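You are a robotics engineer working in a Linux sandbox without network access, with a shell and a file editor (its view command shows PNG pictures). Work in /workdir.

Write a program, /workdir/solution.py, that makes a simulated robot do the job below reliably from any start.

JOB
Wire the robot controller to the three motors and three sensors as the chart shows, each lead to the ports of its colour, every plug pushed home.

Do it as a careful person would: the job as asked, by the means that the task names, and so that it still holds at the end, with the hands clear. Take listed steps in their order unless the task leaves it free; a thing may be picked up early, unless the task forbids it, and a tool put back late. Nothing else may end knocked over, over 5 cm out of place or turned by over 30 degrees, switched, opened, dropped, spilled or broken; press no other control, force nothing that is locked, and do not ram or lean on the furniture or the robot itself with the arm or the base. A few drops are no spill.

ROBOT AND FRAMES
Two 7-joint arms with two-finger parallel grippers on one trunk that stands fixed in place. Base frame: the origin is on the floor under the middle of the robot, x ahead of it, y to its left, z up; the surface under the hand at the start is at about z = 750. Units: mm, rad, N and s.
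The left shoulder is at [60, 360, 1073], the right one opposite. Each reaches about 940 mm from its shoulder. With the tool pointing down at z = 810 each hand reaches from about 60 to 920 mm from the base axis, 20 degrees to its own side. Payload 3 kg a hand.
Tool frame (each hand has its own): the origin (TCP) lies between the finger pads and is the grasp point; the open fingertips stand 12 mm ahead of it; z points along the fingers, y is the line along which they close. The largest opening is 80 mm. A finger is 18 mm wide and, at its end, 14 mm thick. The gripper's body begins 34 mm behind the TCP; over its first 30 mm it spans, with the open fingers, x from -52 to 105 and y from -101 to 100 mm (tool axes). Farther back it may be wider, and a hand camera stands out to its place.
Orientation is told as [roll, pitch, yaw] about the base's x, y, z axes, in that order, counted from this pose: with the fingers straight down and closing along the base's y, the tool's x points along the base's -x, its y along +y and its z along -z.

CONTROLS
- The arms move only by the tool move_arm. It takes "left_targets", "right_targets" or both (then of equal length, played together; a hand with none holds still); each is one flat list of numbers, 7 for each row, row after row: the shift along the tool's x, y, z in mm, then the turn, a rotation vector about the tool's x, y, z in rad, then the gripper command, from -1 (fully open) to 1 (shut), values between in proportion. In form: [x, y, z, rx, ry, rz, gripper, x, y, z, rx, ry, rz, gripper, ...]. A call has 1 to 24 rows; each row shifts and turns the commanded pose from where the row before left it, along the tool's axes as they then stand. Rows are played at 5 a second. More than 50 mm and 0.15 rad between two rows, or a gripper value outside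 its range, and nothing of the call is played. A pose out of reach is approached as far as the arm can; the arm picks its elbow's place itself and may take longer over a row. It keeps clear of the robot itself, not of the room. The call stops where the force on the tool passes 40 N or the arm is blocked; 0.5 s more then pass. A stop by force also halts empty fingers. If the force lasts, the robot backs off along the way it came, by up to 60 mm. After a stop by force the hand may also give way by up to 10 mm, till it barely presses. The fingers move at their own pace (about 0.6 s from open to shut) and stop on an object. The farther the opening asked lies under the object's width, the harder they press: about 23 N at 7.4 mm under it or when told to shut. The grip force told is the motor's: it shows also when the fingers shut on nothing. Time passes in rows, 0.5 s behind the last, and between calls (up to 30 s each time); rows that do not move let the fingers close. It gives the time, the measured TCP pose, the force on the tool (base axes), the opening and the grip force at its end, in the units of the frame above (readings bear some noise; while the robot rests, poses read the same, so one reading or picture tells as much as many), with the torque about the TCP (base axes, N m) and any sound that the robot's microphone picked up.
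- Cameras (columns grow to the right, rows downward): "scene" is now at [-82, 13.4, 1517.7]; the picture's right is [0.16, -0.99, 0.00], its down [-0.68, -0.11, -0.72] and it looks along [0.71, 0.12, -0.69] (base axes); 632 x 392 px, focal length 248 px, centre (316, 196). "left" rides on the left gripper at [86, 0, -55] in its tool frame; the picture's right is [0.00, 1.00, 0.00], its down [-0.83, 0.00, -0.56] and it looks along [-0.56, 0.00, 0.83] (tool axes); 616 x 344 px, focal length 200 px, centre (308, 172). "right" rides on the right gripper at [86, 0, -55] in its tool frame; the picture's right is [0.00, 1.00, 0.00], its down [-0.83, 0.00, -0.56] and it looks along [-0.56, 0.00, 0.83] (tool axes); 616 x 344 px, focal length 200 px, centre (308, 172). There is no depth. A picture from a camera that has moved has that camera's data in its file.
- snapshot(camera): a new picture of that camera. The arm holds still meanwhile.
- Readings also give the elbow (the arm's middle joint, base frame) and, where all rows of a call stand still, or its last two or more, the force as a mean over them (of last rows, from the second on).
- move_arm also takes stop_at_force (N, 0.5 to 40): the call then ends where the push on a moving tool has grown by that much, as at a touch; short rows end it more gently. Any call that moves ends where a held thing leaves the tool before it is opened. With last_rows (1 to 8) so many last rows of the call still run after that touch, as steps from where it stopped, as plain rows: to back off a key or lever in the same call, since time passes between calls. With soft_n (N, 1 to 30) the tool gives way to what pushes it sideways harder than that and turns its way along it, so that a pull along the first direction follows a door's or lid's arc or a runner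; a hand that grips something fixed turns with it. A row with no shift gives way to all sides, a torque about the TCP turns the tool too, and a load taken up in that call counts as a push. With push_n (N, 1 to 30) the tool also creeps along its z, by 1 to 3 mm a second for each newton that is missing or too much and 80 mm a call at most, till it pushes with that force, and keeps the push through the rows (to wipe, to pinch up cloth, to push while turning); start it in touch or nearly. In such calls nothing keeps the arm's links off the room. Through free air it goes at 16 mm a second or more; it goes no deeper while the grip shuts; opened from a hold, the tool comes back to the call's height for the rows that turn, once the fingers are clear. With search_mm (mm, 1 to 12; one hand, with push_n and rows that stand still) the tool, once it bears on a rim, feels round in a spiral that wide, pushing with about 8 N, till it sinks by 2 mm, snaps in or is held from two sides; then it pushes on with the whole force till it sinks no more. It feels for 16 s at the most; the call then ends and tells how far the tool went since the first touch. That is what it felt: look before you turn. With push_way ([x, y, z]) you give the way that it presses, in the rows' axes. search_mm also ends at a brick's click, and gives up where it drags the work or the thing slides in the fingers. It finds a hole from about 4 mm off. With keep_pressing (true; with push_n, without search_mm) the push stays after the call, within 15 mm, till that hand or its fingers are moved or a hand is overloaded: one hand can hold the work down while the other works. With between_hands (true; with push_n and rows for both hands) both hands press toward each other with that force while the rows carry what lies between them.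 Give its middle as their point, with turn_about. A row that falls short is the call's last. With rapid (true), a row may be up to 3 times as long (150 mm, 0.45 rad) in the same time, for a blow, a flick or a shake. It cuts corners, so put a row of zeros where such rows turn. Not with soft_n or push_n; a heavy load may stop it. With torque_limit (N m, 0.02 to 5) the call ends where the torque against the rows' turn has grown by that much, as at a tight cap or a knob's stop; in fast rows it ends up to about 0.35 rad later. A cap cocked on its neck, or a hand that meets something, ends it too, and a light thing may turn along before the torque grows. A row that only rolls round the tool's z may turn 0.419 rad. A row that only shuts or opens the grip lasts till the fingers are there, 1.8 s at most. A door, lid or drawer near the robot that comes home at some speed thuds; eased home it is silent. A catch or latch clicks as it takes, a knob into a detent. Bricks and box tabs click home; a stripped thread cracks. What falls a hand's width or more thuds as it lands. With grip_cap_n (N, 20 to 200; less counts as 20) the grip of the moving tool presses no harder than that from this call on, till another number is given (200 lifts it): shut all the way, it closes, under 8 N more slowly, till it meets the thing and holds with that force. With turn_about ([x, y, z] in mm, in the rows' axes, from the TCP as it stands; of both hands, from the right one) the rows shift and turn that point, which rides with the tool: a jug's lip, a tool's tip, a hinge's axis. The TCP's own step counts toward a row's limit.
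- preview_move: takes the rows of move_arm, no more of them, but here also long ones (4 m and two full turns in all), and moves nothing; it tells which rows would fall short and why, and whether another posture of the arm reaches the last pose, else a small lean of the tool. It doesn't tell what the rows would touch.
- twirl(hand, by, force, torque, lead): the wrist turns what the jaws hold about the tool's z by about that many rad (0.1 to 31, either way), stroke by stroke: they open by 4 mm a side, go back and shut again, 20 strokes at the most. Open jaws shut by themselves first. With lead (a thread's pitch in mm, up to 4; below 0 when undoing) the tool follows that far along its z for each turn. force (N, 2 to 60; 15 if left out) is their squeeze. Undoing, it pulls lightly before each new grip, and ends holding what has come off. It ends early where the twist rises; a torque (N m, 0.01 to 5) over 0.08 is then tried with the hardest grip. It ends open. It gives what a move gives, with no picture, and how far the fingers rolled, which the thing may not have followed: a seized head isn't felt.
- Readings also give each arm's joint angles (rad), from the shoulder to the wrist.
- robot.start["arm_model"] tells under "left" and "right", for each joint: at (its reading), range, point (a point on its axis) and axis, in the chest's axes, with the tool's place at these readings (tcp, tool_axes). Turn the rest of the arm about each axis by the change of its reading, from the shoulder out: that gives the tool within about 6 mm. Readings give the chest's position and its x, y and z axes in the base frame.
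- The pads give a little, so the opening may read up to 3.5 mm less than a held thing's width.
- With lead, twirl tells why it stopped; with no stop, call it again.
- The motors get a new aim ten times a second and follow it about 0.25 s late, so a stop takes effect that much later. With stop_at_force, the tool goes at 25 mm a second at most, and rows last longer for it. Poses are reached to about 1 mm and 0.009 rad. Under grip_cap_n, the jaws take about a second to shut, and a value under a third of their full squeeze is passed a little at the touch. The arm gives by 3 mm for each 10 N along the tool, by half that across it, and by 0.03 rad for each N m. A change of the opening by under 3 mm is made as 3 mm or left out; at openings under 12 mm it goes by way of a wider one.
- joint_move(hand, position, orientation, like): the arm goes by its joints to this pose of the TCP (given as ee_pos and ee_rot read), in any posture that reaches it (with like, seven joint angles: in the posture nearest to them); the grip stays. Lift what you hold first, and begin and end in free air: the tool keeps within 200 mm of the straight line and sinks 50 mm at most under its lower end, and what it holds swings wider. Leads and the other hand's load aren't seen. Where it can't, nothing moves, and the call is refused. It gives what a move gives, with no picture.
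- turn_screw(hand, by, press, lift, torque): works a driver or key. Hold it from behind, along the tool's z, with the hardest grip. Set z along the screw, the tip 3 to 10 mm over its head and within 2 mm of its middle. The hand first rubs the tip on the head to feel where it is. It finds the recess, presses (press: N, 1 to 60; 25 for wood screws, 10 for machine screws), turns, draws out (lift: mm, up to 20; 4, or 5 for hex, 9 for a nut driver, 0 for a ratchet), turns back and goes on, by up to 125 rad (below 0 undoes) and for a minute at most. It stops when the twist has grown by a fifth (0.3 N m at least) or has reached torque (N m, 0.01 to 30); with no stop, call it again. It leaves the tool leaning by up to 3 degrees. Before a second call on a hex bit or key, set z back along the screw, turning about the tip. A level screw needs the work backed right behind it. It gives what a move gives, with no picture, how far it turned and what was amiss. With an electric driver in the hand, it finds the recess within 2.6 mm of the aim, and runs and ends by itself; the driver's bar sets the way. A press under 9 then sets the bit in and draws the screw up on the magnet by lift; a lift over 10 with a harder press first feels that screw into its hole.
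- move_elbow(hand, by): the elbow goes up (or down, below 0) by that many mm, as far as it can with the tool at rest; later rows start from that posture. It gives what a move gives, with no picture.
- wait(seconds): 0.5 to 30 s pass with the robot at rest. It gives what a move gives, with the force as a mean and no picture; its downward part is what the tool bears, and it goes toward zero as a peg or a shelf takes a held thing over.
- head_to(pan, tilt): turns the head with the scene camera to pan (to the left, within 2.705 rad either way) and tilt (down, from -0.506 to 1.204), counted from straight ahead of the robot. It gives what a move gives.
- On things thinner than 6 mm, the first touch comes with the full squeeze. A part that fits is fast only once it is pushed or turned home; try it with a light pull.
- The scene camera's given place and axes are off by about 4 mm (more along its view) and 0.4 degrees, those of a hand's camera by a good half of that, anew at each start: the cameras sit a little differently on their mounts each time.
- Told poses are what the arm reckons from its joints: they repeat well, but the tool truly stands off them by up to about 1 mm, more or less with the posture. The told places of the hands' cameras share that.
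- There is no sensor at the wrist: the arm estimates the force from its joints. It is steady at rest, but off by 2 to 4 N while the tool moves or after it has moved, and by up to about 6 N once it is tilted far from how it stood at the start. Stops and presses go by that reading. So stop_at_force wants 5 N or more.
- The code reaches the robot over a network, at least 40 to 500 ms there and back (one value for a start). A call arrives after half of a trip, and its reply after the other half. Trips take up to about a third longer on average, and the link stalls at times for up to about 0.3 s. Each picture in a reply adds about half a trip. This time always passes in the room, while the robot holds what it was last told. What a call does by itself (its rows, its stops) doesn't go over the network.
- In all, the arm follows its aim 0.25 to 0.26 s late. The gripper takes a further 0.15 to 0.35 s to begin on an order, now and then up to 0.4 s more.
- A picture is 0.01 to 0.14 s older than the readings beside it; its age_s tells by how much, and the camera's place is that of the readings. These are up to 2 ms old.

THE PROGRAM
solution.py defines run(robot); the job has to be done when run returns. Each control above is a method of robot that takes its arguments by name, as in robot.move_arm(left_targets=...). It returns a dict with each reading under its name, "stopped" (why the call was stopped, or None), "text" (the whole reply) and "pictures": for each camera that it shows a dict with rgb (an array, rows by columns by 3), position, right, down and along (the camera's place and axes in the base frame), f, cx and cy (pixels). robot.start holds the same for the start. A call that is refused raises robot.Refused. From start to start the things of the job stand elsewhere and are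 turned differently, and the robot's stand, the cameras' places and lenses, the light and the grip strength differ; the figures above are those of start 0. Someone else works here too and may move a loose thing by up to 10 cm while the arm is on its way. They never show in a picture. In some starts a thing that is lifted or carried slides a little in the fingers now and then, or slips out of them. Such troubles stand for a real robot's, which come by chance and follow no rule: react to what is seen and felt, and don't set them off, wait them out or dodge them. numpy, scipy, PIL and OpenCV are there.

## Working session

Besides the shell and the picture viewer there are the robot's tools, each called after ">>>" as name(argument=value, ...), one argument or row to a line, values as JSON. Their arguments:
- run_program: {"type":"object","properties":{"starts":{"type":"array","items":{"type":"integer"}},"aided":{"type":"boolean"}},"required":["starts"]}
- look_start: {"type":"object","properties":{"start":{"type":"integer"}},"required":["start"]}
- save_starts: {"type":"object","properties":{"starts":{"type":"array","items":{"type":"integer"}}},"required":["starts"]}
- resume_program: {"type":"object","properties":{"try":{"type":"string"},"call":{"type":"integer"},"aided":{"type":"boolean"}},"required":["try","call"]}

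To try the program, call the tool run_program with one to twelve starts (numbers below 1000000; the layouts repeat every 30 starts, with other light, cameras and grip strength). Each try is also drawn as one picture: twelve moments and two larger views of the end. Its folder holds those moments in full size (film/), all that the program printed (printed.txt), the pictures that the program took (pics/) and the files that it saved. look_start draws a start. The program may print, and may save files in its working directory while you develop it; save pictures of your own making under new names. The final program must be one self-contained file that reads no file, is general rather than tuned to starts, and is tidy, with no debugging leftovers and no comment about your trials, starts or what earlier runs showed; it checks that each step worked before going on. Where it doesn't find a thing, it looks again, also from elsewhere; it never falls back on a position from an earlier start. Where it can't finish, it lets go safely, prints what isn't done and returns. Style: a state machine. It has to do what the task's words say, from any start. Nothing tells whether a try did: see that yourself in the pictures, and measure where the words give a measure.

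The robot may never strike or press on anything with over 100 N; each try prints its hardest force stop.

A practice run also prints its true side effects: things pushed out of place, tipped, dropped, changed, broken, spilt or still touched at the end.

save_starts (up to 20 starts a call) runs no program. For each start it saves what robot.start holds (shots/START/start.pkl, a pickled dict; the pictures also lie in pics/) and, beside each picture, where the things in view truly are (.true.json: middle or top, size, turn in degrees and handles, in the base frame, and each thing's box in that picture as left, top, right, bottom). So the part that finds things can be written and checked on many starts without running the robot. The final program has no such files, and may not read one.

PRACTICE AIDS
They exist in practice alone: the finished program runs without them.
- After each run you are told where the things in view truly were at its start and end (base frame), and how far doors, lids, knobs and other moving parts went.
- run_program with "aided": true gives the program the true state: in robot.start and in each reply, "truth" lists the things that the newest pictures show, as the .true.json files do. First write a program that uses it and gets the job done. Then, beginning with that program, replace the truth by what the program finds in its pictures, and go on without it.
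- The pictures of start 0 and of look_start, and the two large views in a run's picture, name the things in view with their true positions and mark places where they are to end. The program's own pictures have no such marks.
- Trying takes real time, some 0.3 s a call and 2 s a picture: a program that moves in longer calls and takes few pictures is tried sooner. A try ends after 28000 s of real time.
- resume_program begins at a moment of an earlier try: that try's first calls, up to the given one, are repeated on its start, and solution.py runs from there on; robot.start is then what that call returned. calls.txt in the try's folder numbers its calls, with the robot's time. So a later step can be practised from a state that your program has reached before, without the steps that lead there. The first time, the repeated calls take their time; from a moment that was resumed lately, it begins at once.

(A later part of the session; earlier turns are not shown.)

View /workdir/v/a.png

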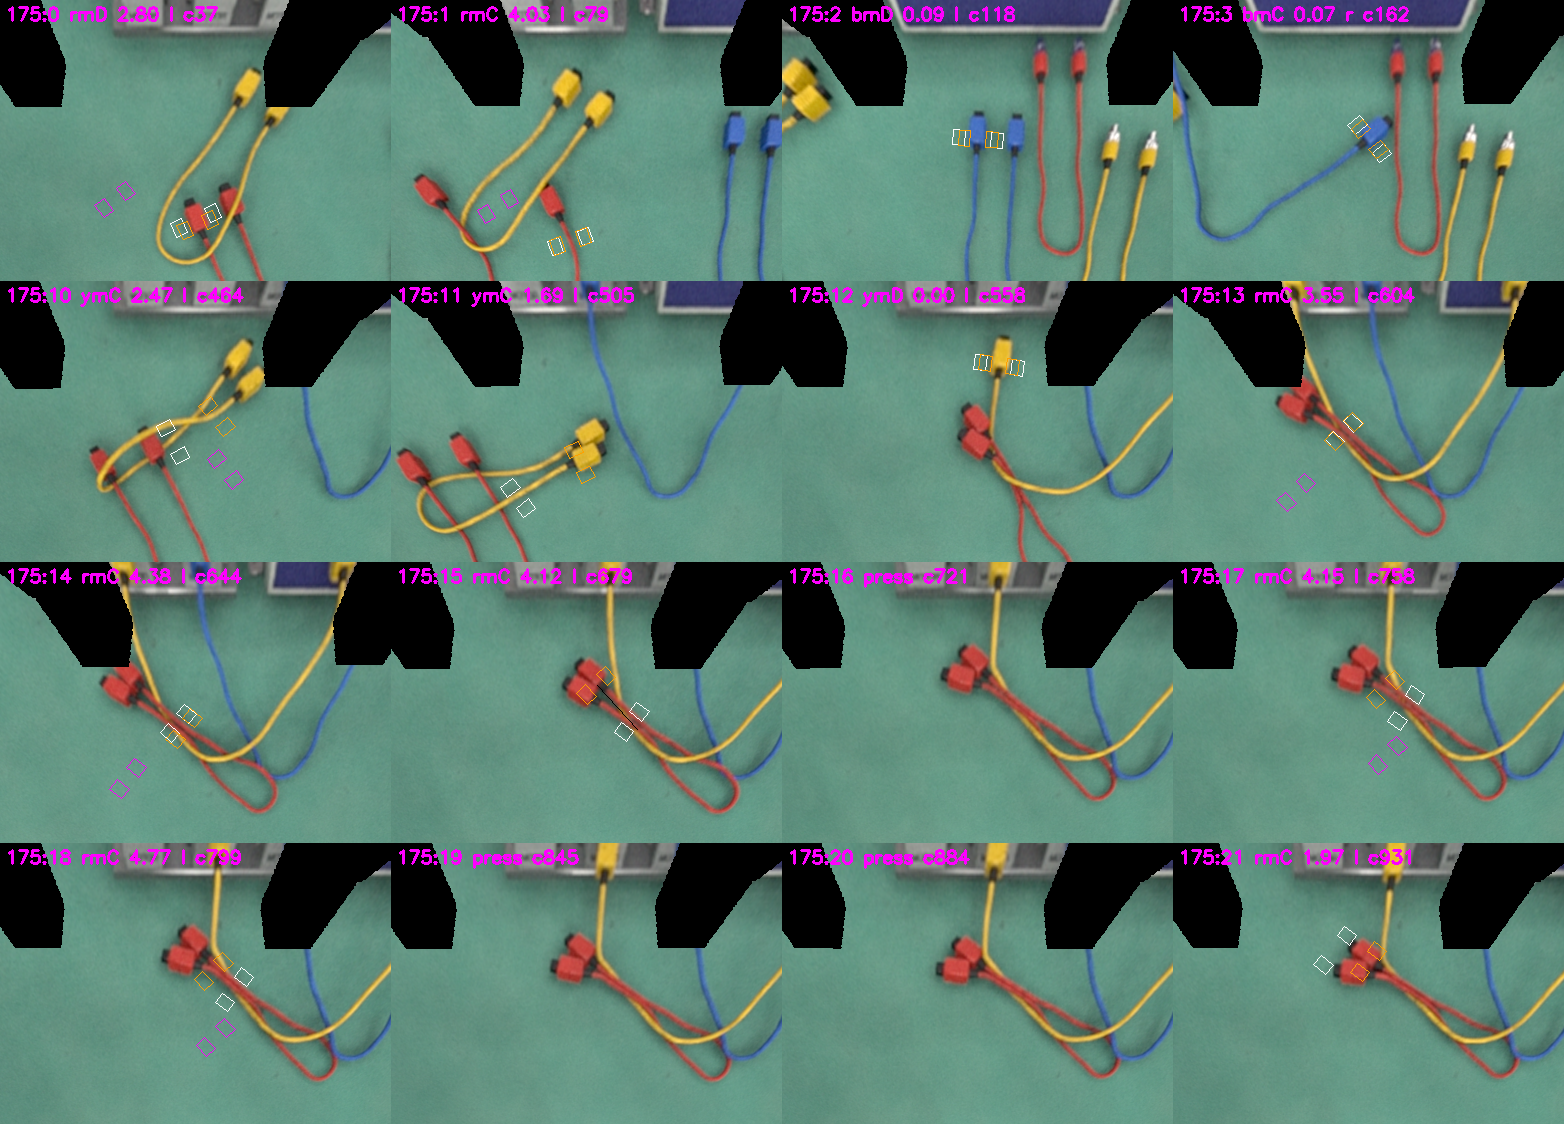

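```bash
cd /workdir && ls && wc -l src/*.py && cat src/g_job.py
```

```text
__pycache__
ba.py
bench_det.py
build.sh
dbg.py
dev.py
fin.py
geo.py
insp.py
lg.py
lib0.py
mont.py
old
pics
pv.py
rl.py
runs
rv.py
shots
solution.py
sq.py
sq2.py
src
st1.py
st2.py
st3.py
st4.py
st5.py
st6.py
st7.py
start0
t10.py
t11.py
t12.py
t13.py
t14.py
t15.py
t16.py
t17.py
t18.py
t19.py
t20.py
t21.py
t22.py
t23.py
t24.py
t25.py
t26.py
t27.py
t28.py
t29.py
t30.py
t31.py
t32.py
t8.py
t9.py
tidy.py
tp.py
v
x_res.py
x_survey.py
   96 src/a_base.py
  216 src/b_pic.py
  176 src/c_plug.py
  117 src/d_rig.py
  111 src/d_z_map.py
   96 src/e_arm.py
  331 src/f_plan.py
  424 src/g_job.py
 1567 total


# ---------------------------------------------------------------- the job

class State(Enum):
    CALIBRATE = auto()
    FIND_RIG = auto()
    SURVEY = auto()
    CHOOSE = auto()
    APPROACH = auto()
    GRASP = auto()
    MOVE_ASIDE = auto()
    CARRY = auto()
    INSERT = auto()
    SEAT = auto()
    PRESS = auto()
    RELEASE = auto()
    PUT_BACK = auto()
    LET_GO = auto()
    INSPECT = auto()
    FINISH = auto()
    DONE = auto()


HOVER = 55.0
TRAVEL_Z = BENCH_Z + 130
STATION_PITCH = 80.0
SEATING_FORCE = 20.0
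ARM_STIFFNESS = 3.3
ALL_COLUMNS = range(-6, 7)
MOST_ROUNDS = 60
MOST_SEARCHES = 3
MOST_PRESSES = 4
AFTER_REFUSAL = {State.CALIBRATE: State.FIND_RIG, State.FIND_RIG: State.FINISH, State.GRASP: State.LET_GO,
                 State.MOVE_ASIDE: State.LET_GO, State.CARRY: State.PUT_BACK, State.INSERT: State.PUT_BACK,
                 State.PUT_BACK: State.LET_GO, State.SEAT: State.RELEASE, State.PRESS: State.RELEASE,
                 State.FINISH: State.DONE}


class Wiring:
    """The state machine: each state is a method that returns the next state."""

    def __init__(self, robot):
        self.robot = robot
        self.arms = [Arm(robot, "left"), Arm(robot, "right")]
        self.ports = []
        self.earlier = []
        self.rounds = self.searches = 0
        self.columns = set(ALL_COLUMNS)
        self.scene = self.planner = self.plan = self.port = self.held = None

    def run(self):
        state = State.CALIBRATE
        while state is not State.DONE:
            try:
                state = getattr(self, state.name.lower())()
            except self.robot.Refused as refusal:
                print(f"A call was refused: {refusal}")
                state = AFTER_REFUSAL.get(state, State.SURVEY)

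    # ---- helpers

    def all_filled(self):
        return all(port.filled for port in self.ports)

    def popped(self):
        """Whether a plug was heard to pop out of its port since this was last asked."""
        return sum(arm.take_pops() for arm in self.arms) > 0

    def use(self, arm):
        """Make this the working arm, with the other out of its way."""
        for other in self.arms:
            if other is not arm:
                other.park()
        self.arm = arm
        return arm

    def arm_for(self, pose):
        """The working arm if it gets there with ease, else the better placed one."""
        if self.arm.margin(pose) > 15 and self.arm.sign * pose[1, 3] > -150:
            return self.arm
        return max(self.arms, key=lambda arm: arm.margin(pose))

    def look_from(self, pose, arm=None):
        """A picture taken with an open hand at that pose."""
        arm = self.use(arm or self.arm_for(pose))
        arm.move(arm.above(TRAVEL_Z), pose, opening=WIDE)
        return arm.look()

    def station(self, column):
        """A place to look at the bench from; the columns count to the left from the rig's middle."""
        away, lean = ((215, -8), (125, 4), (260, 8), (160, -14), (110, 12))[column % 2 + self.searches]
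        x, y, _ = np.mean([port.pose[:3, 3] for port in self.ports], axis=0) + [-away, STATION_PITCH * column, 0]
        return hand_pose([x, y, BENCH_Z + 175], 0, np.radians(lean))

    def columns_over(self, poses):
        """The columns from which all that lies between these poses is well seen."""
        places = [(pose - self.station(0))[1, 3] / STATION_PITCH for pose in poses]
        return set(range(int(np.floor(min(places) - 0.6)), int(np.ceil(max(places) + 0.6)) + 1)) if places else set()

    def take_stock(self, pictures):
        """Read from the pictures which ports hold plugs and where the other plugs lie."""
        for port in self.ports:
            if min(abs(picture.place[1] - port.pose[1, 3]) for picture in pictures) < 50:
                port.check(pictures, 2.3)
        self.scene = Scene(pictures, self.ports)
        self.columns |= self.columns_over([plug.pose for plug in self.scene.loose])
        if sum(plug.score > 0.3 for plug in self.scene.plugs) < len(self.ports):
            self.columns |= set(range(-8, 9))

    def planners(self):
        """One for each loose plug, paired with a free port of its kind and colour so that the lead's ends don't cross.

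        A plug that lies on top of its fellow, or may hide it, gets the farther port, which is wired first.
        """
        planners = []
        for lead in product(KINDS, COLOURS):
            ports = [port for port in self.ports if (port.kind, port.colour) == lead and not port.filled]
            plugs = [plug for plug in self.scene.loose if plug[:2] == lead][:len(ports)]
            if plugs:
                ports.sort(key=lambda port: -distance(port.pose, plugs[0].pose))
                x, y, _ = sum(plug.pose[:3, 0] for plug in plugs)
                toward = np.sign((ports[0].pose - ports[-1].pose)[1, 3]) * direction(np.arctan2(y, x + 0.5) + np.pi / 2)
                plugs.sort(key=lambda plug: -plug.pose[:3, 3] @ (toward + [0, 0, 1.5]))
            for plug, port in zip(plugs, ports):
                planners.append(Planner(self.scene, plug, port, self.ports, self.arms, self.earlier))
        return planners

    def hover(self, arm, pose, opening):
        """Bring the arm over a pose; True if it got there."""
        high, over = shifted(pose, [0, 0, max(HOVER, TRAVEL_Z - pose[2, 3])]), shifted(pose, [0, 0, HOVER])
        for _ in range(2):
            self.use(arm).move(arm.above(TRAVEL_Z), high, over, opening=opening)
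            if distance(arm.pose, over) < 4:
                return True
            arm.park()
        return False

    def land(self, pose, opening):
        """Bring the open fingers down to the pose; True if nothing kept them from it."""
        arm = self.arm
        arm.move(shifted(pose, [0, 0, HOVER - 5]), opening=opening, step=20)
        if arm.move(shifted(pose, [0, 0, 22]), step=5, touch=8):
            arm.move(pose, step=2, touch=8)
        return distance(arm.pose, pose) < 6

    def find_again(self, spread, reaches):
        """The planned plug's resting pose, from a fresh picture; None if it is not there."""
        plug = self.plan.plug
        seen = fit_plug(plug.kind, plug.colour, plug.pose, [self.arm.look()], spread, reaches)
        before = resting(plug)
        now = frame([*seen.pose[:2, 3], before[2, 3]], euler(0, angles(before)[1], angles(seen.pose)[2]))
        return now if seen.score > min(0.25, plug.score / 2) else None

    def better_place(self):
        """The hand's pose that lays the planned plug in a better place; None if the hand has no room there."""
        goal = self.planner.motion(self.plan.plug.pose[:3, 3], 0)[1] @ self.plan.way[-1]
        return goal if self.planner.clear(self.planner.width + 8, goal) else None

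    def push(self, pose, force):
        """Push slowly toward a pose up to that force; True if the plug snapped home."""
        self.arm.move(pose, step=max(1.0, distance(self.arm.pose, pose) / 23.9), touch=force)
        if "snap" in self.arm.heard:
            self.port.filled = self.port.home = True
        return self.port.home

    def sight(self):
        """Look at the held plug and its port; gives the port's pose as this arm sees it, or None."""
        arm, port = self.arm, self.port
        picture = arm.look()
        plug = fit_plug(port.kind, port.colour, picture.tool @ self.held, [picture],
                        [4, 0.5, 3, 0.02, 0.1, 0.01], (7, 6, 5, 4, 3, 2, 2))
        label = fit(label_shape(port.colour), port.pose, [picture], [2, 3, 2, 1e-4, 1e-4, 1e-4], (7, 5, 3, 2))
        if plug.score < 0.3 or label.support < 0.4:
            return None
        self.held = invert(picture.tool) @ plug.pose
        return arm.pose @ invert(picture.tool) @ label.pose

    def aim(self, rise):
        """Line the plug up just before its port; gives the pose to push along, or None."""
        for _ in range(4):
            target = self.sight()
            if target is None:
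                return None
            target = shifted(target, [0, 0, rise])
            if rig_clearance(self.port.seat() @ invert(self.held), self.arm.opening, self.ports, False) < 0:
                return None
            ready = target @ frame([-NOSE - 4, 0, 0])
            error = untwist(invert(ready) @ self.arm.pose @ self.held)
            if abs(error[0]) < 3 and np.hypot(*error[1:3]) < 0.8 and np.linalg.norm(error[3:]) < 0.025:
                return target
            self.arm.move(ready @ invert(self.held), step=4, touch=10)
        return target if np.linalg.norm(error[:3]) < 2.5 else None

    # ---- states

    def calibrate(self):
        """Find how each camera sits on its hand."""
        for arm in self.arms:
            found = find_mount(Picture(self.robot.start["pictures"][arm.side], MOUNT, arm.opening))
            if found.support < 0.7:
                picture = self.look_from(hand_pose([540, 250 * arm.sign, BENCH_Z + 190]), arm)
                found = max(found, find_mount(picture), key=lambda result: result.support)
            arm.mount = found.pose
        return State.FIND_RIG

    def find_rig(self):
        """Find the twelve ports by their labels, from more places as long as one is missing."""
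        pictures = []
        for x, ys in ((570, (330, 90)), (610, (210, -20, 450)), (520, (270, 30))):
            for arm, y in product(self.arms[::-1], ys):
                pictures.append(self.look_from(hand_pose([x, y * arm.sign, BENCH_Z + 190], 0, np.radians(25)), arm))
            self.ports = find_ports(pictures) or []
            if self.ports:
                return State.SURVEY
        return State.FINISH

    def survey(self):
        """Look over the part of the bench where work is left, and farther if a plug is not there or pops out."""
        self.rounds += 1
        if self.rounds > MOST_ROUNDS:
            return State.FINISH
        for arm in self.arms:
            arm.unwind()
        if self.searches:
            self.columns |= set(ALL_COLUMNS)
        pictures = {}
        while self.columns - pictures.keys() and not self.all_filled():
            column = min(self.columns - pictures.keys(), key=lambda column: -self.arm.sign * column)
            pictures[column] = self.look_from(self.station(column))
            if self.popped():
                pictures = {}
                self.columns |= set(ALL_COLUMNS)
            elif self.columns <= pictures.keys():
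                self.take_stock(list(pictures.values()))
        return State.INSPECT if self.all_filled() else State.CHOOSE

    def choose(self):
        """Pick the next plug to press home, to move aside or to wire."""
        for port in self.ports:
            if port.filled and not port.home and port.presses < MOST_PRESSES:
                self.port = port
                return State.PRESS
        if self.all_filled():
            return State.FINISH
        options = []
        for rank, planner in agenda(self.planners()):
            plan = planner.best() if all(rank < option[0] for option in options) else None
            if plan:
                options.append((rank + plan.cost, plan, planner))
        if not options:
            self.searches += 1
            return State.SURVEY if self.searches <= MOST_SEARCHES else State.FINISH
        _, self.plan, self.planner = min(options, key=lambda option: option[0])
        self.port, self.searches = self.plan.port, 0
        self.earlier.append(self.plan)
        pending = [plug.pose for plug in self.scene.loose] + [port.pose for port in self.ports if not port.home]
        self.columns = self.columns_over(pending if self.plan.goal is None else pending + [self.plan.goal])
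        return State.APPROACH

    def approach(self):
        """Go over the plug, see that it is still there, and correct the plan by what is seen."""
        plan = self.plan
        if not self.hover(plan.arm, plan.way[-1], WIDTH[plan.plug.kind] + 22):
            return State.SURVEY
        if distance(plan.way[-1], plan.plug.pose) < 45:
            before, now = resting(plan.plug), self.find_again([2, 3, 1, 0.1, 0.05, 0.1], (7, 5, 4, 3, 2))
            if now is None or distance(now, before) > 8:
                return State.SURVEY
            change = now @ invert(before)
            way = [shifted(pose, (now - before)[:3, 3]) for pose in plan.way[:-1]] + [change @ plan.way[-1]]
            self.plan = plan._replace(way=way, plug=plan.plug._replace(pose=change @ plan.plug.pose))
        return State.GRASP

    def grasp(self):
        """Shut the fingers on the plug. Where they catch only its nose or boot, that will do to move it aside."""
        arm, plan = self.arm, self.plan
        width, pose, grip = WIDTH[plan.plug.kind], resting(plan.plug), plan.way[-1]
        if not self.land(plan.way[0], plan.opening):
            return State.LET_GO
        if len(plan.way) > 1:
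            arm.grip(max(plan.opening, width + 8))
            arm.move(*plan.way[1:], step=3, touch=10)
            now = self.find_again([8, 2, 2, 0.1, 0.1, 0.1], (12, 9, 7, 5, 4, 3, 2)) if plan.goal is None else None
            if now is not None:
                pose, grip = now, shifted(grip, (now - pose)[:3, 3])
                if rig_clearance(grip, arm.opening, self.ports) > 1:
                    arm.move(grip, step=3, touch=10)
        arm.grip(SHUT)
        if plan.goal is not None:
            return State.MOVE_ASIDE if arm.opening > 1.5 else State.LET_GO
        if 5 < arm.opening < width - 2:
            self.plan = plan._replace(goal=self.better_place())
            return State.LET_GO if self.plan.goal is None else State.MOVE_ASIDE
        self.held = invert(arm.pose) @ gripped(pose, arm.pose)
        return State.CARRY if -2 < arm.opening - width < 0.8 and distance(arm.pose, grip) < 6 else State.LET_GO

    def move_aside(self):
        """Lay a plug that can't be wired as it lies in a better place."""
        arm, plan = self.arm, self.plan
        start = arm.pose
        if not arm.move(shifted(start, [0, 0, 10]), shifted(plan.goal, [0, 0, 10]), step=4, touch=7):
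            arm.move(shifted(arm.pose, (start - arm.pose)[:3, 3] * [0.15, 0.15, 0]), step=4)
        arm.move(shifted(arm.pose, [0, 0, (start - arm.pose)[2, 3] + 1]), step=3, touch=8)
        return State.LET_GO

    def carry(self):
        """Draw the plug out from under what lies on it, go sideways to open the lead's bend, then go to the port."""
        arm = self.arm
        entry = self.port.seat(28) @ invert(self.held)
        over = shifted(entry, [0, 0, 28])
        back = shifted(arm.pose, self.plan.retreat + [0, 0, 4])
        low = shifted(back, [min(0.0, (entry - back)[0, 3] - 25), 0, 0])
        high = shifted(low, [0, 0, (over - low)[2, 3]])
        abreast = shifted(over, [0.7 * (low - over)[0, 3], 0, 0])
        arrived = arm.move(shifted(arm.pose, [0, 0, 4]), back, low, high, abreast, over, entry, step=20, touch=14)
        return State.INSERT if arrived else State.PUT_BACK

    def insert(self):
        """Push the plug in till it snaps home. Where it doesn't, draw back and aim anew, a little higher or lower."""
        arm = self.arm
        for rise in (0.0, 1.2, -1.2):
            target = self.aim(rise)
            if target is None:
                break
            for force in (20, 30):
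                if self.push(target @ frame([-HOME + 10, 0, 0]) @ invert(self.held), force):
                    return State.SEAT
                if apply(invert(target) @ arm.pose @ self.held, [NOSE, 0, 0])[0] < 5 or arm.opening < 5:
                    break
            arm.move(target @ frame([-NOSE - 8, 0, 0]) @ invert(self.held), step=4)
        return State.PUT_BACK

    def seat(self):
        """The snap can come before the plug is all the way in: push on firmly till it bears on its stop."""
        arm, way = self.arm, self.port.pose[:3, 0]
        for _ in range(2):
            missing = SEATING_FORCE + arm.force @ way
            if missing < 4:
                break
            arm.move(shifted(arm.pose, way * missing / ARM_STIFFNESS), step=1, touch=30)
        return State.RELEASE

    def press(self):
        """Push on the shoulders of a plug that is in its port but may not be home."""
        port = self.port
        port.presses += 1
        for lean in np.radians([5, 13, 20]):
            behind = hand_pose([BODY[port.kind][0] - 23, 0, 8], 0, lean)
            arm = self.arm_for(port.seat(-20) @ behind)
            if arm.margin(port.seat(-20) @ behind) > 6:
                break
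        if not self.hover(arm, port.seat() @ behind, 22):
            return State.SURVEY
        label = fit(label_shape(port.colour), port.pose, [arm.look()], [2, 3, 2, 1e-4, 1e-4, 1e-4], (7, 5, 3, 2))
        start = (label.pose if label.support > 0.4 else port.pose) @ frame([-HOME, 0, 0]) @ behind
        if self.land(start, 20):
            arm.grip(10)
            if not self.push(shifted(start, 32 * port.pose[:3, 0]), 30):
                port.home = bool(arm.stopped) and distance(arm.pose, start) > 9
        return State.RELEASE

    def release(self):
        """Ease off the push, open, and leave the plug upward and backward."""
        arm, way = self.arm, self.port.pose[:3, 0]
        for _ in range(3):
            push = -arm.force @ way
            if push < 4:
                break
            arm.move(shifted(arm.pose, -way * push / 4))
        arm.grip(max(arm.opening + 3.5, 16))
        arm.move(shifted(arm.pose, [0, 0, 22]), shifted(arm.pose, -20 * way + [0, 0, 60]), step=8)
        return State.SURVEY

    def put_back(self):
        """Lay the plug down if it is still in the hand: where it was, or aside if it has dragged its fellow there."""
        arm = self.arm
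        if arm.opening > 5:
            aside = None if self.planner.mate.filled else self.better_place()
            grip = self.plan.way[-1] if aside is None else aside
            height = max(arm.pose[2, 3], PORT_Z + 35)
            out = shifted(arm.pose, [min(0.0, (self.port.seat(30) - arm.pose)[0, 3]), 0, 0])
            spot = shifted(grip, [min(0.0, (self.port.seat(60) - grip)[0, 3]), 0, 0])
            arm.move(out, *(shifted(pose, [0, 0, height - pose[2, 3]]) for pose in (out, spot)), step=20, touch=14)
            arm.move(shifted(arm.pose, [0, 0, (spot - arm.pose)[2, 3] + 1]), step=3, touch=8)
        return State.LET_GO

    def let_go(self):
        """Open and rise, giving way toward the rig so that no wired lead stays taut round the fingers."""
        arm = self.arm
        arm.grip(max(WIDTH[self.port.kind] + 8, arm.opening))
        for touch in (6, 6, 9, 14):
            low = arm.above(BENCH_Z + 32)
            slack = shifted(low, [np.clip(rig_clearance(low, arm.opening, self.ports) - 6, 0, 30), 0, 12])
            if arm.move(low, slack, shifted(slack, [0, 0, max(TRAVEL_Z - slack[2, 3], 0)]), step=5, touch=touch):
                break
        return State.SURVEY

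    def inspect(self):
        """With all ports filled, look at each from close by: a tug on its lead can ease a plug out without a sound."""
        self.popped()
        ports = sorted(self.ports, key=lambda port: -self.arm.sign * port.pose[1, 3])
        pictures = [self.look_from(hand_pose([port.pose[0, 3] - 30, port.pose[1, 3], TRAVEL_Z], 0, np.radians(15)))
                    for port in ports]
        for port in ports:
            port.check(pictures, 0.0)
        self.columns = set(ALL_COLUMNS)
        return State.CHOOSE if self.all_filled() and not self.popped() else State.SURVEY

    def finish(self):
        """Tell what is left undone, and take the hands clear."""
        if not self.ports:
            print("Not done: the controller, motors and sensors were not found.")
        for port in self.ports:
            if not port.home:
                print(f"Not done: the {port} is not pushed home.")
        for arm in self.arms:
            arm.park()
        return State.DONE


def run(robot):
    Wiring(robot).run()
```

```bash
cd /workdir && cat src/f_plan.py src/d_z_map.py
```

```text
# ---------------------------------------------------------------- ways to take a plug

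RIG_HEIGHT = 100.0
LEG = 220.0
FLOOR = BENCH_Z + 1.2
OVER_CABLES = BENCH_Z + 5.6
TRACK_STEP = 3.0
FLAT = np.radians(3)
MOST_YAW = 2.1
MOST_CLEARINGS = 3
SIDESTEPS = (0, 14, -14, 22, -22, 30, -30, 40, -40)
HAND_HULL = np.vstack([box(np.linspace(-20, 20, 9), np.linspace(-100, 100, 41), [-34]),
                       box((-52, -40, -28), (-15, 0, 15), [-47])])

# The fingers land at way[0], slide on to way[-1], shut, and draw the plug back by retreat.
# Then the hand lays it down at goal or, where there is no goal, takes it to the port.
Plan = namedtuple("Plan", "cost plug port arm opening way retreat goal")


def resting(plug):
    """The pose in which the jaws will hold a plug: unrolled, and flat if it lies on the bench."""
    (x, y, z), (_, pitch, yaw) = plug.pose[:3, 3], angles(plug.pose)
    if z < PLUG_Z + 2.5:
        z, pitch = PLUG_Z, 0.0
    return frame([x, y, z], euler(0, pitch, yaw))


def grasp_pose(point, floor, yaw, lean):
    """The hand over a point, its fingertips at the height of floor."""
    return hand_pose([point[0], point[1], floor + 9 * np.sin(lean) + 12 * np.cos(lean)], yaw, lean)


def heading(hand):
    """The yaw of what the hand would hold."""
    return np.arctan2(-hand[0, 1], hand[1, 1])


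def gripped(pose, hand):
    """Where a plug at this pose lies once the jaws have shut on it: midway between them and square to them."""
    ahead, offset = direction(heading(hand)), (pose - hand)[:3, 3]
    return frame(hand[:3, 3] + (offset @ ahead) * ahead + [0, 0, offset[2]], euler(0, angles(pose)[1], heading(hand)))


def left_at(seat, places, yaws):
    """Where plugs come to rest whose other ends are wired at a seat.

    The stiff lead pushes them on till they are out from before it.
    """
    lines = (places - seat)[:, None] + np.arange(0, 400, 4.0)[:, None] * direction(yaws)[:, None]
    free = (np.abs(lines[..., 1]) > 40 - 0.6 * lines[..., 0]) | (lines[..., 0] > -25)
    rests = lines[np.arange(len(lines)), free.argmax(axis=1)]
    return seat + rests * np.minimum(1, 260 / np.linalg.norm(rests, axis=1, keepdims=True))


def rig_clearance(pose, opening, ports, with_plugs=True):
    """The least gap between the hand and the rig with the plugs that are in it."""
    to_rig = invert(min(ports, key=lambda port: distance(port.pose, pose)).pose)
    points = apply(to_rig @ pose, np.vstack([HAND_HULL] + finger_parts(opening)))
    left, right = (apply(to_rig, port.pose[:3, 3])[1] for port in (ports[0], ports[-1]))
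    gap = np.max([-points[:, 0], points[:, 1] - left - 40, right - 40 - points[:, 1],
                  points[:, 2] + PORT_Z - BENCH_Z - RIG_HEIGHT], axis=0).min()
    for port in ports:
        if port.filled and with_plugs and distance(port.pose, pose) < 170:
            offset = points - apply(to_rig, port.pose[:3, 3])
            for length, radius in ((29, 10), (45, 4)):
                nearest = np.clip(offset[:, :1], -length, 0) * [1, 0, 0]
                gap = min(gap, np.linalg.norm(offset - nearest, axis=1).min() - radius)
    return gap


class Planner:
    """The ways to get one loose plug nearer to its port.

    The track is a line from ahead of the nose through the plug and on along its cable. The fingers
    land astride it where there is room, or beside it and step over it, and then slide along it.
    Both push other leads out of the way.
    """

    def __init__(self, scene, plug, port, ports, arms, earlier):
        self.scene, self.plug, self.port, self.ports, self.arms = scene, plug, port, ports, arms
        self.earlier = [plan for plan in earlier if plan.port is port]
        self.mate = next(other for other in ports if other is not port and (other.kind, other.colour) == plug[:2])
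        self.side = np.sign((port.pose - self.mate.pose)[1, 3])
        self.pose = resting(plug)
        self.place, self.yaw, self.width = self.pose[:3, 3], angles(self.pose)[2], WIDTH[plug.kind]
        self.middle = np.mean([other.pose[1, 3] for other in ports])
        self.wing = np.sign((port.pose + self.mate.pose)[1, 3] / 2 - self.middle)
        self.outward, self.away = self.from_middle(self.pose), port.pose[0, 3] - self.place[0]
        self.span = max(self.from_middle(port.pose), self.from_middle(self.mate.pose))
        self.bend = self.place - LEG * direction(self.yaw)
        self.aim = None
        self.path = scene.trace(plug)
        self.heights = scene.obstacles(plug, self.path)
        line = np.vstack([apply(self.pose, [[60, 0, 0], [0, 0, 0]]), self.path])
        line = np.vstack([line, line[-1] + 90 * (line[-1] - line[-2]) / np.linalg.norm(line[-1] - line[-2])])
        lengths = np.r_[0, np.cumsum(np.linalg.norm(np.diff(line, axis=0), axis=1))] - 60
        self.backs = np.arange(-45, max(lengths[-2] - 9, 75), TRACK_STEP)
        ahead, self.track, behind = (np.transpose([np.interp(self.backs + k, lengths, axis) for axis in line.T])
                                     for k in (-12, 0, 12))
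        self.yaws = np.unwrap(np.arctan2(*(ahead - behind).T[1::-1]))
        self.tops = self.track[:, 2] + np.interp(self.backs, (24, 27, 42, 72), (9.5, 5, 4, 1))
        self.landings, self.places = cache(self.landings), cache(self.places)

    def from_middle(self, pose):
        """How far a pose lies from the rig's middle, toward the side of this lead's motor or sensor."""
        return self.wing * (pose[1, 3] - self.middle)

    def set_aim(self, outward):
        """Have the plug swung that far outward about the lead's bend, clear of the rig and the bench's edge."""
        y, face = np.clip(self.middle + self.wing * outward, -590, 590), self.port.pose[0, 3]
        x = self.bend[0] + np.sqrt(max(LEG ** 2 - (y - self.bend[1]) ** 2, 0))
        if sum(plan.goal is not None for plan in self.earlier) < MOST_CLEARINGS:
            self.aim = np.array([np.clip(x, face - 190, face - 100), y, self.place[2]])

    def crowding(self, points, yaws, opening, floor, ceiling=np.inf, margin=0.0):
        """How much is in the fingers' way at these points, between two heights: about 1 for a cable under a finger."""
        side = opening / 2 + 15 + margin
        footprint = box(np.arange(-9 - margin, 12.1 + margin, 1.5), np.linspace(-side, side, int(side / 0.75)), [0])
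        ahead, aside, _ = footprint.T[..., None]
        forward, leftward = direction(yaws)[..., None, :], direction(yaws + np.pi / 2)[..., None, :]
        spots = points[:, None] + ahead * forward + aside * leftward
        share = self.scene.read(np.sign(self.heights), spots).T
        height = BENCH_Z + self.scene.read(self.heights, spots).T / np.maximum(share, 1e-3)
        share = share * ramp(height - floor, -1.5, 1.5) * ramp(ceiling - height, -3, 3)
        return np.where(np.abs(aside[:, 0]) < opening / 2, 2.0, 1.0) @ share / 45

    def landings(self, opening, floor):
        """For each sidestep and each point of the track: how hard it is to get the fingers astride it there."""
        beneath = self.crowding(self.track, self.yaws, opening, floor, self.tops + 3)
        leftward = direction(self.yaws + np.pi / 2)
        beside = [self.crowding(self.track + side * leftward, self.yaws, opening, self.tops)
                  + beneath + 0.1 + 0.003 * abs(side) for side in SIDESTEPS[1:]]
        return np.array([self.crowding(self.track, self.yaws, opening, floor)] + beside)

    def dragging(self, point, shifts):
        """How far the fingers would drag other leads, on each of these shifts from a point."""
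        lengths = np.linalg.norm(shifts, axis=1)
        along = shifts / np.maximum(lengths, 1)[:, None]
        ahead, aside, _ = box(np.arange(15, 210, 2.0), np.linspace(-18, 18, 7), [0]).T[..., None]
        spots = point + ahead[..., None] * along + aside[..., None] * np.cross([0, 0, 1], along)
        met = self.scene.read(np.sign(self.heights), spots) * np.maximum(lengths + 18 - ahead, 0)
        return met.sum(axis=0) / 28

    def repeats(self, points, end, moving):
        """How often the fingers have landed (end 0) or shut (end -1) at these points of the bench or of the lead."""
        def near(pose):
            return np.linalg.norm((points - pose[:3, 3])[..., :2], axis=-1) < 15

        return sum(np.maximum(near(plan.way[end]), 0.5 * near(self.pose @ invert(resting(plan.plug)) @ plan.way[end]))
                   for plan in self.earlier if (plan.goal is not None) == moving)

    def strain(self, arm, *poses):
        """How ill the arm is suited to these poses."""
        margin = min(arm.margin(pose) for pose in poses)
        across = max(-arm.sign * pose[1, 3] for pose in poses)
        tries = sum(plan.arm is arm for plan in self.earlier)
        return np.inf if margin < 6 else 0.3 * ramp(margin, 40, 6) + 0.4 * ramp(across, 0, 300) + 0.05 * min(tries, 4)

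    def clear(self, opening, *poses):
        """Whether the hand keeps off the rig at all these poses."""
        return all(rig_clearance(pose, opening, self.ports) > 3 for pose in poses)

    def approach(self, index, floor, yaw, lean, moving):
        """The best (cost, opening, way, retreat) for fingers that are to shut at that index of the track, or None."""
        grip = grasp_pose(self.track[index], floor, yaw, lean)
        swept, length = np.cumsum(self.landings(self.width + 8, FLOOR)[0]), np.abs(self.backs - self.backs[index])
        slide = 0.2 + 0.01 * np.abs(swept - swept[index]) + 0.003 * length + 0.02 * np.maximum(length - 60, 0)
        toward_edge = ramp(self.away + 2 * length, 270, 330) * (not self.mate.filled)
        slide += (0.2 + 3 * toward_edge) * (self.backs < 0)
        thickness = np.where((self.backs > -37) & (self.backs < 28), self.width, 11.0)
        skew = abs(np.sin(yaw - self.yaws[index]))
        thickness[index] += 20 * skew
        openings = (16, self.width + 5, self.width + 8, self.width + 12, self.width + 18)
        costs = np.array([np.where(length > 0, 2.5 * self.landings(opening, FLOOR) + slide,
                                   2.5 * self.landings(opening, floor))
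                          + np.interp(opening - thickness, (4.9, 5, 12, 30), (99, 0.14, 0, 0.1))
                          for opening in openings])
        costs += 0.3 * self.repeats(self.track, 0, moving)
        half_turns = np.pi * np.round((yaw - self.yaws[index]) / np.pi)
        strip = self.track[:, None] + np.outer((-6, 0, 6), direction(self.yaw + np.pi / 2))
        covered = (self.scene.read(self.heights, strip).max(axis=1) > 7) & (self.backs > -NOSE - 6)
        for choice, tilt in product(np.argsort(costs, axis=None)[:200], (FLAT, lean)):
            wide, step, start = np.unravel_index(choice, costs.shape)
            stops = range(start, index, 4 if start < index else -4)
            way = [grasp_pose(self.track[k], FLOOR, self.yaws[k] + half_turns, tilt) for k in stops] + [grip]
            if step:
                over = shifted(way[0], [0, 0, self.tops[start] - (FLOOR if stops else floor)])
                way = [shifted(over, SIDESTEPS[step] * direction(self.yaws[start] + np.pi / 2)), over] + way
            if self.clear(max(openings[wide], self.width + 8) if way[1:] else openings[wide], *way[-2:], way[0]):
                riding = self.backs[covered & (self.backs < (0 if step else self.backs[start] + 10))]
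                retreat = np.clip(riding.max() + NOSE + 12, 20, 70) if riding.size and not moving else 0.0
                cost = costs.flat[choice] + 0.004 * retreat + 0.3 * (tilt > FLAT) + skew
                cost += 0.6 * self.repeats(self.track[index], -1, moving)
                return cost, openings[wide], way, retreat * -direction(self.yaw)
        return None

    def direct(self):
        """Plans that take the plug by its body to the port."""
        if abs(self.yaw) > MOST_YAW or self.plug.kind == "motor" and abs(np.sin(angles(self.plug.pose)[0])) > 0.65:
            return
        on_body = np.flatnonzero((self.backs >= 3) & (self.backs <= 9))
        for index, high in product(on_body, (False, True) if self.plug.kind == "motor" else (False,)):
            floor = max(self.track[index, 2] - 6.3, OVER_CABLES if high else FLOOR)
            options = []
            for skew in (0.0, 0.15, 0.3, 0.45):
                yaw = self.yaw - np.sign(self.yaw) * min(skew, abs(self.yaw))
                for lean in np.radians([13, 18, 22, 25]):
                    grip = grasp_pose(self.track[index], floor, yaw, lean)
                    pushed = self.port.seat() @ invert(gripped(self.pose, grip)) @ grip
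                    if (self.clear(self.width + 5 + 20 * skew, grip)
                            and rig_clearance(pushed, self.width, self.ports, False) > 3):
                        beyond = shifted(pushed, [6, 0, 0])
                        options += [(self.strain(arm, grip, beyond) + abs(lean - 0.31), yaw, lean, arm)
                                    for arm in self.arms]
                if any(option[0] < np.inf for option in options):
                    break
            cost, yaw, lean, arm = min(options, key=lambda option: option[0], default=(np.inf, None, None, None))
            found = cost < np.inf and self.approach(index, floor, yaw, lean, False)
            if found:
                cost = cost + found[0] + 0.02 * (self.backs[index] - 3) + 0.3 * high
                yield Plan(cost, self.plug, self.port, arm, *found[1:], None)

    def places(self):
        """Shifts and turns of the plug on the bench, and how badly it would lie after each.

        A lead that is wired at one end keeps its bend in front of that port; its free leg swings about the bend.
        """
        if self.aim is None:
            around = direction(np.linspace(0, 2 * np.pi, 24, endpoint=False))
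            shifts = np.vstack([far * around for far in range(30, 196, 15)])
        else:
            shifts = self.aim - self.place + box(range(-45, 31, 15), range(-16, 25, 8), [0]) * [1, self.wing, 1]
        seat, rests = self.mate.seat()[:3, 3], self.place + shifts
        ahead, aside, _ = (rests - seat).T
        if self.mate.filled:
            yaws = np.arctan2(aside, ahead + LEG)
            rests = left_at(seat, rests, yaws + 0.2 * self.side)
            costs = (2.5 * ramp(self.side * aside, 30, -10) + 4 * ramp(np.hypot(ahead, aside), 260, 380)
                     + 0.6 * ramp(np.abs(yaws), 1.0, 1.6))
        elif self.aim is not None:
            yaws = np.clip(np.arctan2(*(rests - self.bend).T[1::-1]), -0.9, 0.9)
            costs = np.linalg.norm((rests - self.aim) * [0.015, 0.04, 0], axis=1)
        else:
            yaws = np.full(len(shifts), np.clip(self.yaw, -0.9, 0.9))
            costs = 0.5 * ramp(self.side * shifts @ direction(self.yaw + np.pi / 2), 55, 0)
        turns = np.clip(yaws - self.yaw, -1.2, 1.2)
        costs += (4.5 * ramp(seat[0] - rests[:, 0], 115, 15) * (self.aim is None) + 3 * ramp(-ahead, 180, 260)
                  + 0.002 * np.linalg.norm(shifts, axis=1))
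        costs += sum(self.crowding(rests, self.yaw + turns, self.width + 12, FLOOR, margin=margin) / 4
                     for margin in (0, 6, 14))
        pushed = grasp_pose(self.port.seat(-3)[:3, 3], PORT_Z - 6.3, 0.0, 0.38)
        able = [arm for arm in self.arms if arm.margin(pushed) > 6] or self.arms
        grips = [grasp_pose(rest, FLOOR, self.yaw + turn, 0.38) for rest, turn in zip(rests, turns)]
        return shifts, turns, costs + [4 * ramp(max(arm.margin(grip) for arm in able), 30, -90) for grip in grips]

    def motion(self, point, slack):
        """The best (cost, motion) for fingers that hold the lead at a point, with that much cable up to the plug.

        Such a cable can pull the plug along, but the longer it is the less it can push it sideways.
        """
        shifts, turns, costs = self.places()
        offset = (point - self.place) * [1, 1, 0]
        swung = Rotation.from_rotvec(np.outer(turns, [0, 0, 1])).apply(offset)
        pulls = shifts + swung - offset - 0.3 * slack * direction(self.yaw + turns)
        back = offset / max(np.linalg.norm(offset), 1)
        sway = np.linalg.norm(shifts - np.outer(np.maximum(shifts @ back, 0), back), axis=1)
        costs = costs + sway * slack ** 2 / 6e5 + 0.008 * slack + 0.02 * self.dragging(point, pulls)
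        best = costs.argmin()
        return costs[best], frame(point + pulls[best], euler(yaw=turns[best])) @ frame(-point)

    def moves(self):
        """Plans that take the plug, or its cable as near to it as may be, and lay it down in a better place."""
        for index in np.flatnonzero((self.backs == 6) | (self.backs >= 24) & (self.backs % 12 == 0)):
            point, slack = self.track[index], max(self.backs[index] - 24, 0)
            trouble, motion = self.motion(point, slack)
            floor = max(point[2] - 6.3, FLOOR) if slack < 30 else BENCH_Z + 0.7
            options = []
            for lean, skew in product((FLAT, 0.3), (0, -0.4, 0.4)):
                yaw = (self.yaws[index] + np.pi / 2) % np.pi - np.pi / 2 + skew
                grip = grasp_pose(point, floor, yaw, lean)
                if self.clear(self.width + 5, grip, motion @ grip):
                    awkward = abs(skew) / 2 + lean * slack / 30
                    options += [(self.strain(arm, grip, motion @ grip) + awkward, yaw, lean, arm) for arm in self.arms]
            cost, yaw, lean, arm = min(options, key=lambda option: option[0], default=(np.inf, None, None, None))
            found = cost < np.inf and self.approach(index, floor, yaw, lean, True)
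            if found:
                cost = 1.5 + 0.7 * trouble + cost + found[0]
                yield Plan(cost, self.plug, self.port, arm, *found[1:], motion @ found[2][-1])

    def best(self):
        """The cheapest plan, or None."""
        plans = list(self.direct()) if self.aim is None else []
        if all(plan.cost > 1.5 for plan in plans):
            plans += self.moves()
        return min(plans, key=lambda plan: plan.cost, default=None)


# ---------------------------------------------------------------- the order of the plugs

def clear_loop(first, later):
    """Give aims farther outward to the plugs of later leads that would lie under or in the first lead's loop."""
    free = first.span + 25
    for planner in later:
        if planner.outward + 0.2 * max(planner.away - 70, 0) < free:
            planner.set_aim(free + 20)
            free += 48


def agenda(planners):
    """The plugs, each with a rank: the lower, the sooner it should be seen to.

    Leads are wired one by one from the rig's middle outward, once their loops have room. The first end
    is the one whose port is farther from the other plug, which the stiff lead would else push against the rig.
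    """
    planners = sorted(planners, key=lambda planner: not planner.port.on_controller)
    leads = [[planner for planner in planners if planner.plug[:2] == lead] for lead in product(KINDS, COLOURS)]
    leads = sorted(filter(None, leads), key=lambda ends: (not ends[0].mate.filled, min(end.outward for end in ends)))
    for first, *_ in leads[:1]:
        if not any(port.filled and first.from_middle(port.pose) > first.span - 20 for port in first.ports):
            later = [end for ends in leads[1:] for end in ends if end.wing == first.wing and not end.mate.filled]
            clear_loop(first, later)
    clearing = [end for ends in leads for end in ends if end.aim is not None][::-1]
    ranks = [(3 * index, planner) for index, planner in enumerate(clearing)]
    for index, ends in enumerate(leads):
        costs = [6 * ramp(other.side * (other.place[1] - end.port.pose[1, 3]), 140, 40)
                 for end, other in zip(ends, ends[::-1])]
        rank = 3 * len(clearing) + 6 * index + 4
        ranks += [(rank + cost - min(costs), end) for cost, end in zip(costs, ends) if end.aim is None]
    return ranks


# ---------------------------------------------------------------- the bench as last seen

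CELL = 2.0
LEVELS = BENCH_Z + np.arange(2.5, 52, 3.0)
TRACE_STEP = 6.0


def paint(image, pixels, value):
    """Fill the convex outline of the pixels."""
    cv2.fillConvexPoly(image, cv2.convexHull(np.round(pixels * 8).astype(np.int32)), value, shift=3)


def cable_tints(picture, plugs, panel):
    """A picture's cable colours, and for each pixel the height below which it can't tell of a cable."""
    red, yellow, blue = map(picture.tint, COLOURS)
    tints = cv2.dilate(np.dstack([red * (yellow < 0.2), yellow, blue]), np.ones((2, 2), np.uint8))
    shade = np.zeros(picture.hidden.shape, np.float32)
    things = [([panel], "blue", np.inf)]
    for plug in plugs:
        parts = [apply(plug.pose, part.points) for part in plug_shape(plug.kind, plug.colour)[1:]]
        things.append((parts, plug.colour, plug.pose[2, 3] + 4))
    for parts, colour, height in things:
        mask = np.zeros_like(picture.hidden)
        for points in parts:
            paint(mask, picture.project(points), 1)
        mask = cv2.dilate(mask, np.ones((5, 5), np.uint8)) > 0
        tints[mask, COLOURS.index(colour)] = 0
        shade[mask] = np.minimum(height, LEVELS[-1] + 1)
    return tints, shade


def in_port(plug, ports):
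    return any(distance(plug.pose, port.seat(3)) < 13 for port in ports)


class Scene:
    """The loose plugs and, carved out of several pictures, a map from above of each colour's cables."""

    def __init__(self, pictures, ports):
        face = np.mean([port.pose[0, 3] for port in ports])
        ys = [picture.place[1] for picture in pictures]
        window = (face - 400, face - 8), (min(ys) - 170, max(ys) + 170)
        self.corner = np.array(window)[:, 0]
        seated = [Plug(port.kind, port.colour, port.seat(), 1.0) for port in ports if port.filled]
        found = gather_plugs(pictures, window)
        sure = seated + [plug for plug in found if plug.score > SURE_SCORE and not in_port(plug, ports)]
        for lead in product(KINDS, COLOURS):
            if sum(plug[:2] == lead for plug in sure) < 2:
                found += hunt_plugs(*lead, pictures, window, sure)
        self.loose = [plug for plug in distinct(found, 0.2) if not in_port(plug, ports)]
        self.plugs = self.loose + seated
        panel = np.vstack([apply(port.pose, box([0], (-28, 28), (-42, 42))) for port in ports if port.on_controller])
        self.cables = self.carve(pictures, window, panel)

    def carve(self, pictures, window, panel):
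        """For each colour and cell: the height at which a cable runs there; 0 where there is none."""
        cells = lattice(window, CELL, 0.0)
        pictures = [(picture, *cable_tints(picture, self.plugs, panel))
                    for picture in sorted(pictures, key=lambda picture: picture.place[0])]
        heights, number = np.zeros((2, len(COLOURS), *cells.shape[:2]), np.float32)
        for level in LEVELS:
            points = cells.reshape(-1, 3) + [0, 0, level]
            views, votes = np.zeros(len(points)), np.zeros((len(points), len(COLOURS)))
            for picture, tints, shade in pictures:
                pixels = picture.project(points)
                tinted = picture.read(tints, pixels + 0.5) > 0.35
                telling = picture.shows(points) & (level > picture.read(shade, pixels))
                keep = ~telling | tinted.any(axis=1)
                points, views, votes = points[keep], (views + telling)[keep], (votes + tinted * telling[:, None])[keep]
            found, colours = np.nonzero((votes >= 2) & (votes > 0.5 * views[:, None]))
            index = (colours, *np.round(self.cells(points[found])).astype(int).T)
            heights[index] += level - BENCH_Z
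            number[index] += 1
        return dict(zip(COLOURS, heights / np.maximum(number, 1)))

    def cells(self, points):
        return (points[..., :2] - self.corner) / CELL

    def read(self, layer, points):
        return Picture.read(layer, self.cells(points)[..., ::-1])

    def trace(self, plug):
        """Points along a plug's cable, from its boot on, for as far as it can be followed."""
        own = cv2.GaussianBlur(np.sign(self.cables[plug.colour]), None, 1.2)
        crossing = 0.4 * cv2.GaussianBlur(np.sign(sum(self.cables.values())), None, 1.2)
        ground = np.maximum(np.minimum(own, 0.8), crossing)
        paths = apply(plug.pose, [[[BODY[plug.kind][0] - 12, 0, 0]]])
        yaws, scores, bends = np.array([angles(plug.pose)[2] + np.pi]), np.zeros(1), np.linspace(-0.36, 0.36, 7)
        for _ in range(32):
            yaws = (yaws[:, None] + bends).ravel()
            paths = np.repeat(paths, len(bends), axis=0)
            paths = np.concatenate([paths, paths[:, -1:] + TRACE_STEP * direction(yaws)[:, None]], axis=1)
            scores = (scores[:, None] - 2 * bends ** 2).ravel() + self.read(ground, paths[:, -1])
            best = np.argsort(-scores)[:150]
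            paths, yaws, scores = paths[best], yaws[best], scores[best]
        return paths[0, :np.argmax(np.cumsum(self.read(own, paths[0]) - 0.15)) + 1]

    def obstacles(self, plug, path):
        """A map of the heights of all but this plug and the stretch of its cable along the path."""
        layer = self.cables[plug.colour].copy()
        line = np.vstack([apply(plug.pose, [NOSE, 0, 0]), path])
        cv2.polylines(layer, [np.round(self.cells(line)[:, ::-1]).astype(np.int32)], False, 0, 7)
        paint(layer, self.cells(apply(plug.pose, box((-26, 30), (-13, 13), [0])))[:, ::-1], 0)
        layer = np.max([layer] + [self.cables[colour] for colour in COLOURS if colour != plug.colour], axis=0)
        for other in self.plugs:
            if other is not plug:
                for part in plug_shape(other.kind, other.colour)[1:]:
                    paint(layer, self.cells(apply(other.pose, part.points))[:, ::-1], other.pose[2, 3] + 5 - BENCH_Z)
        return layer
```

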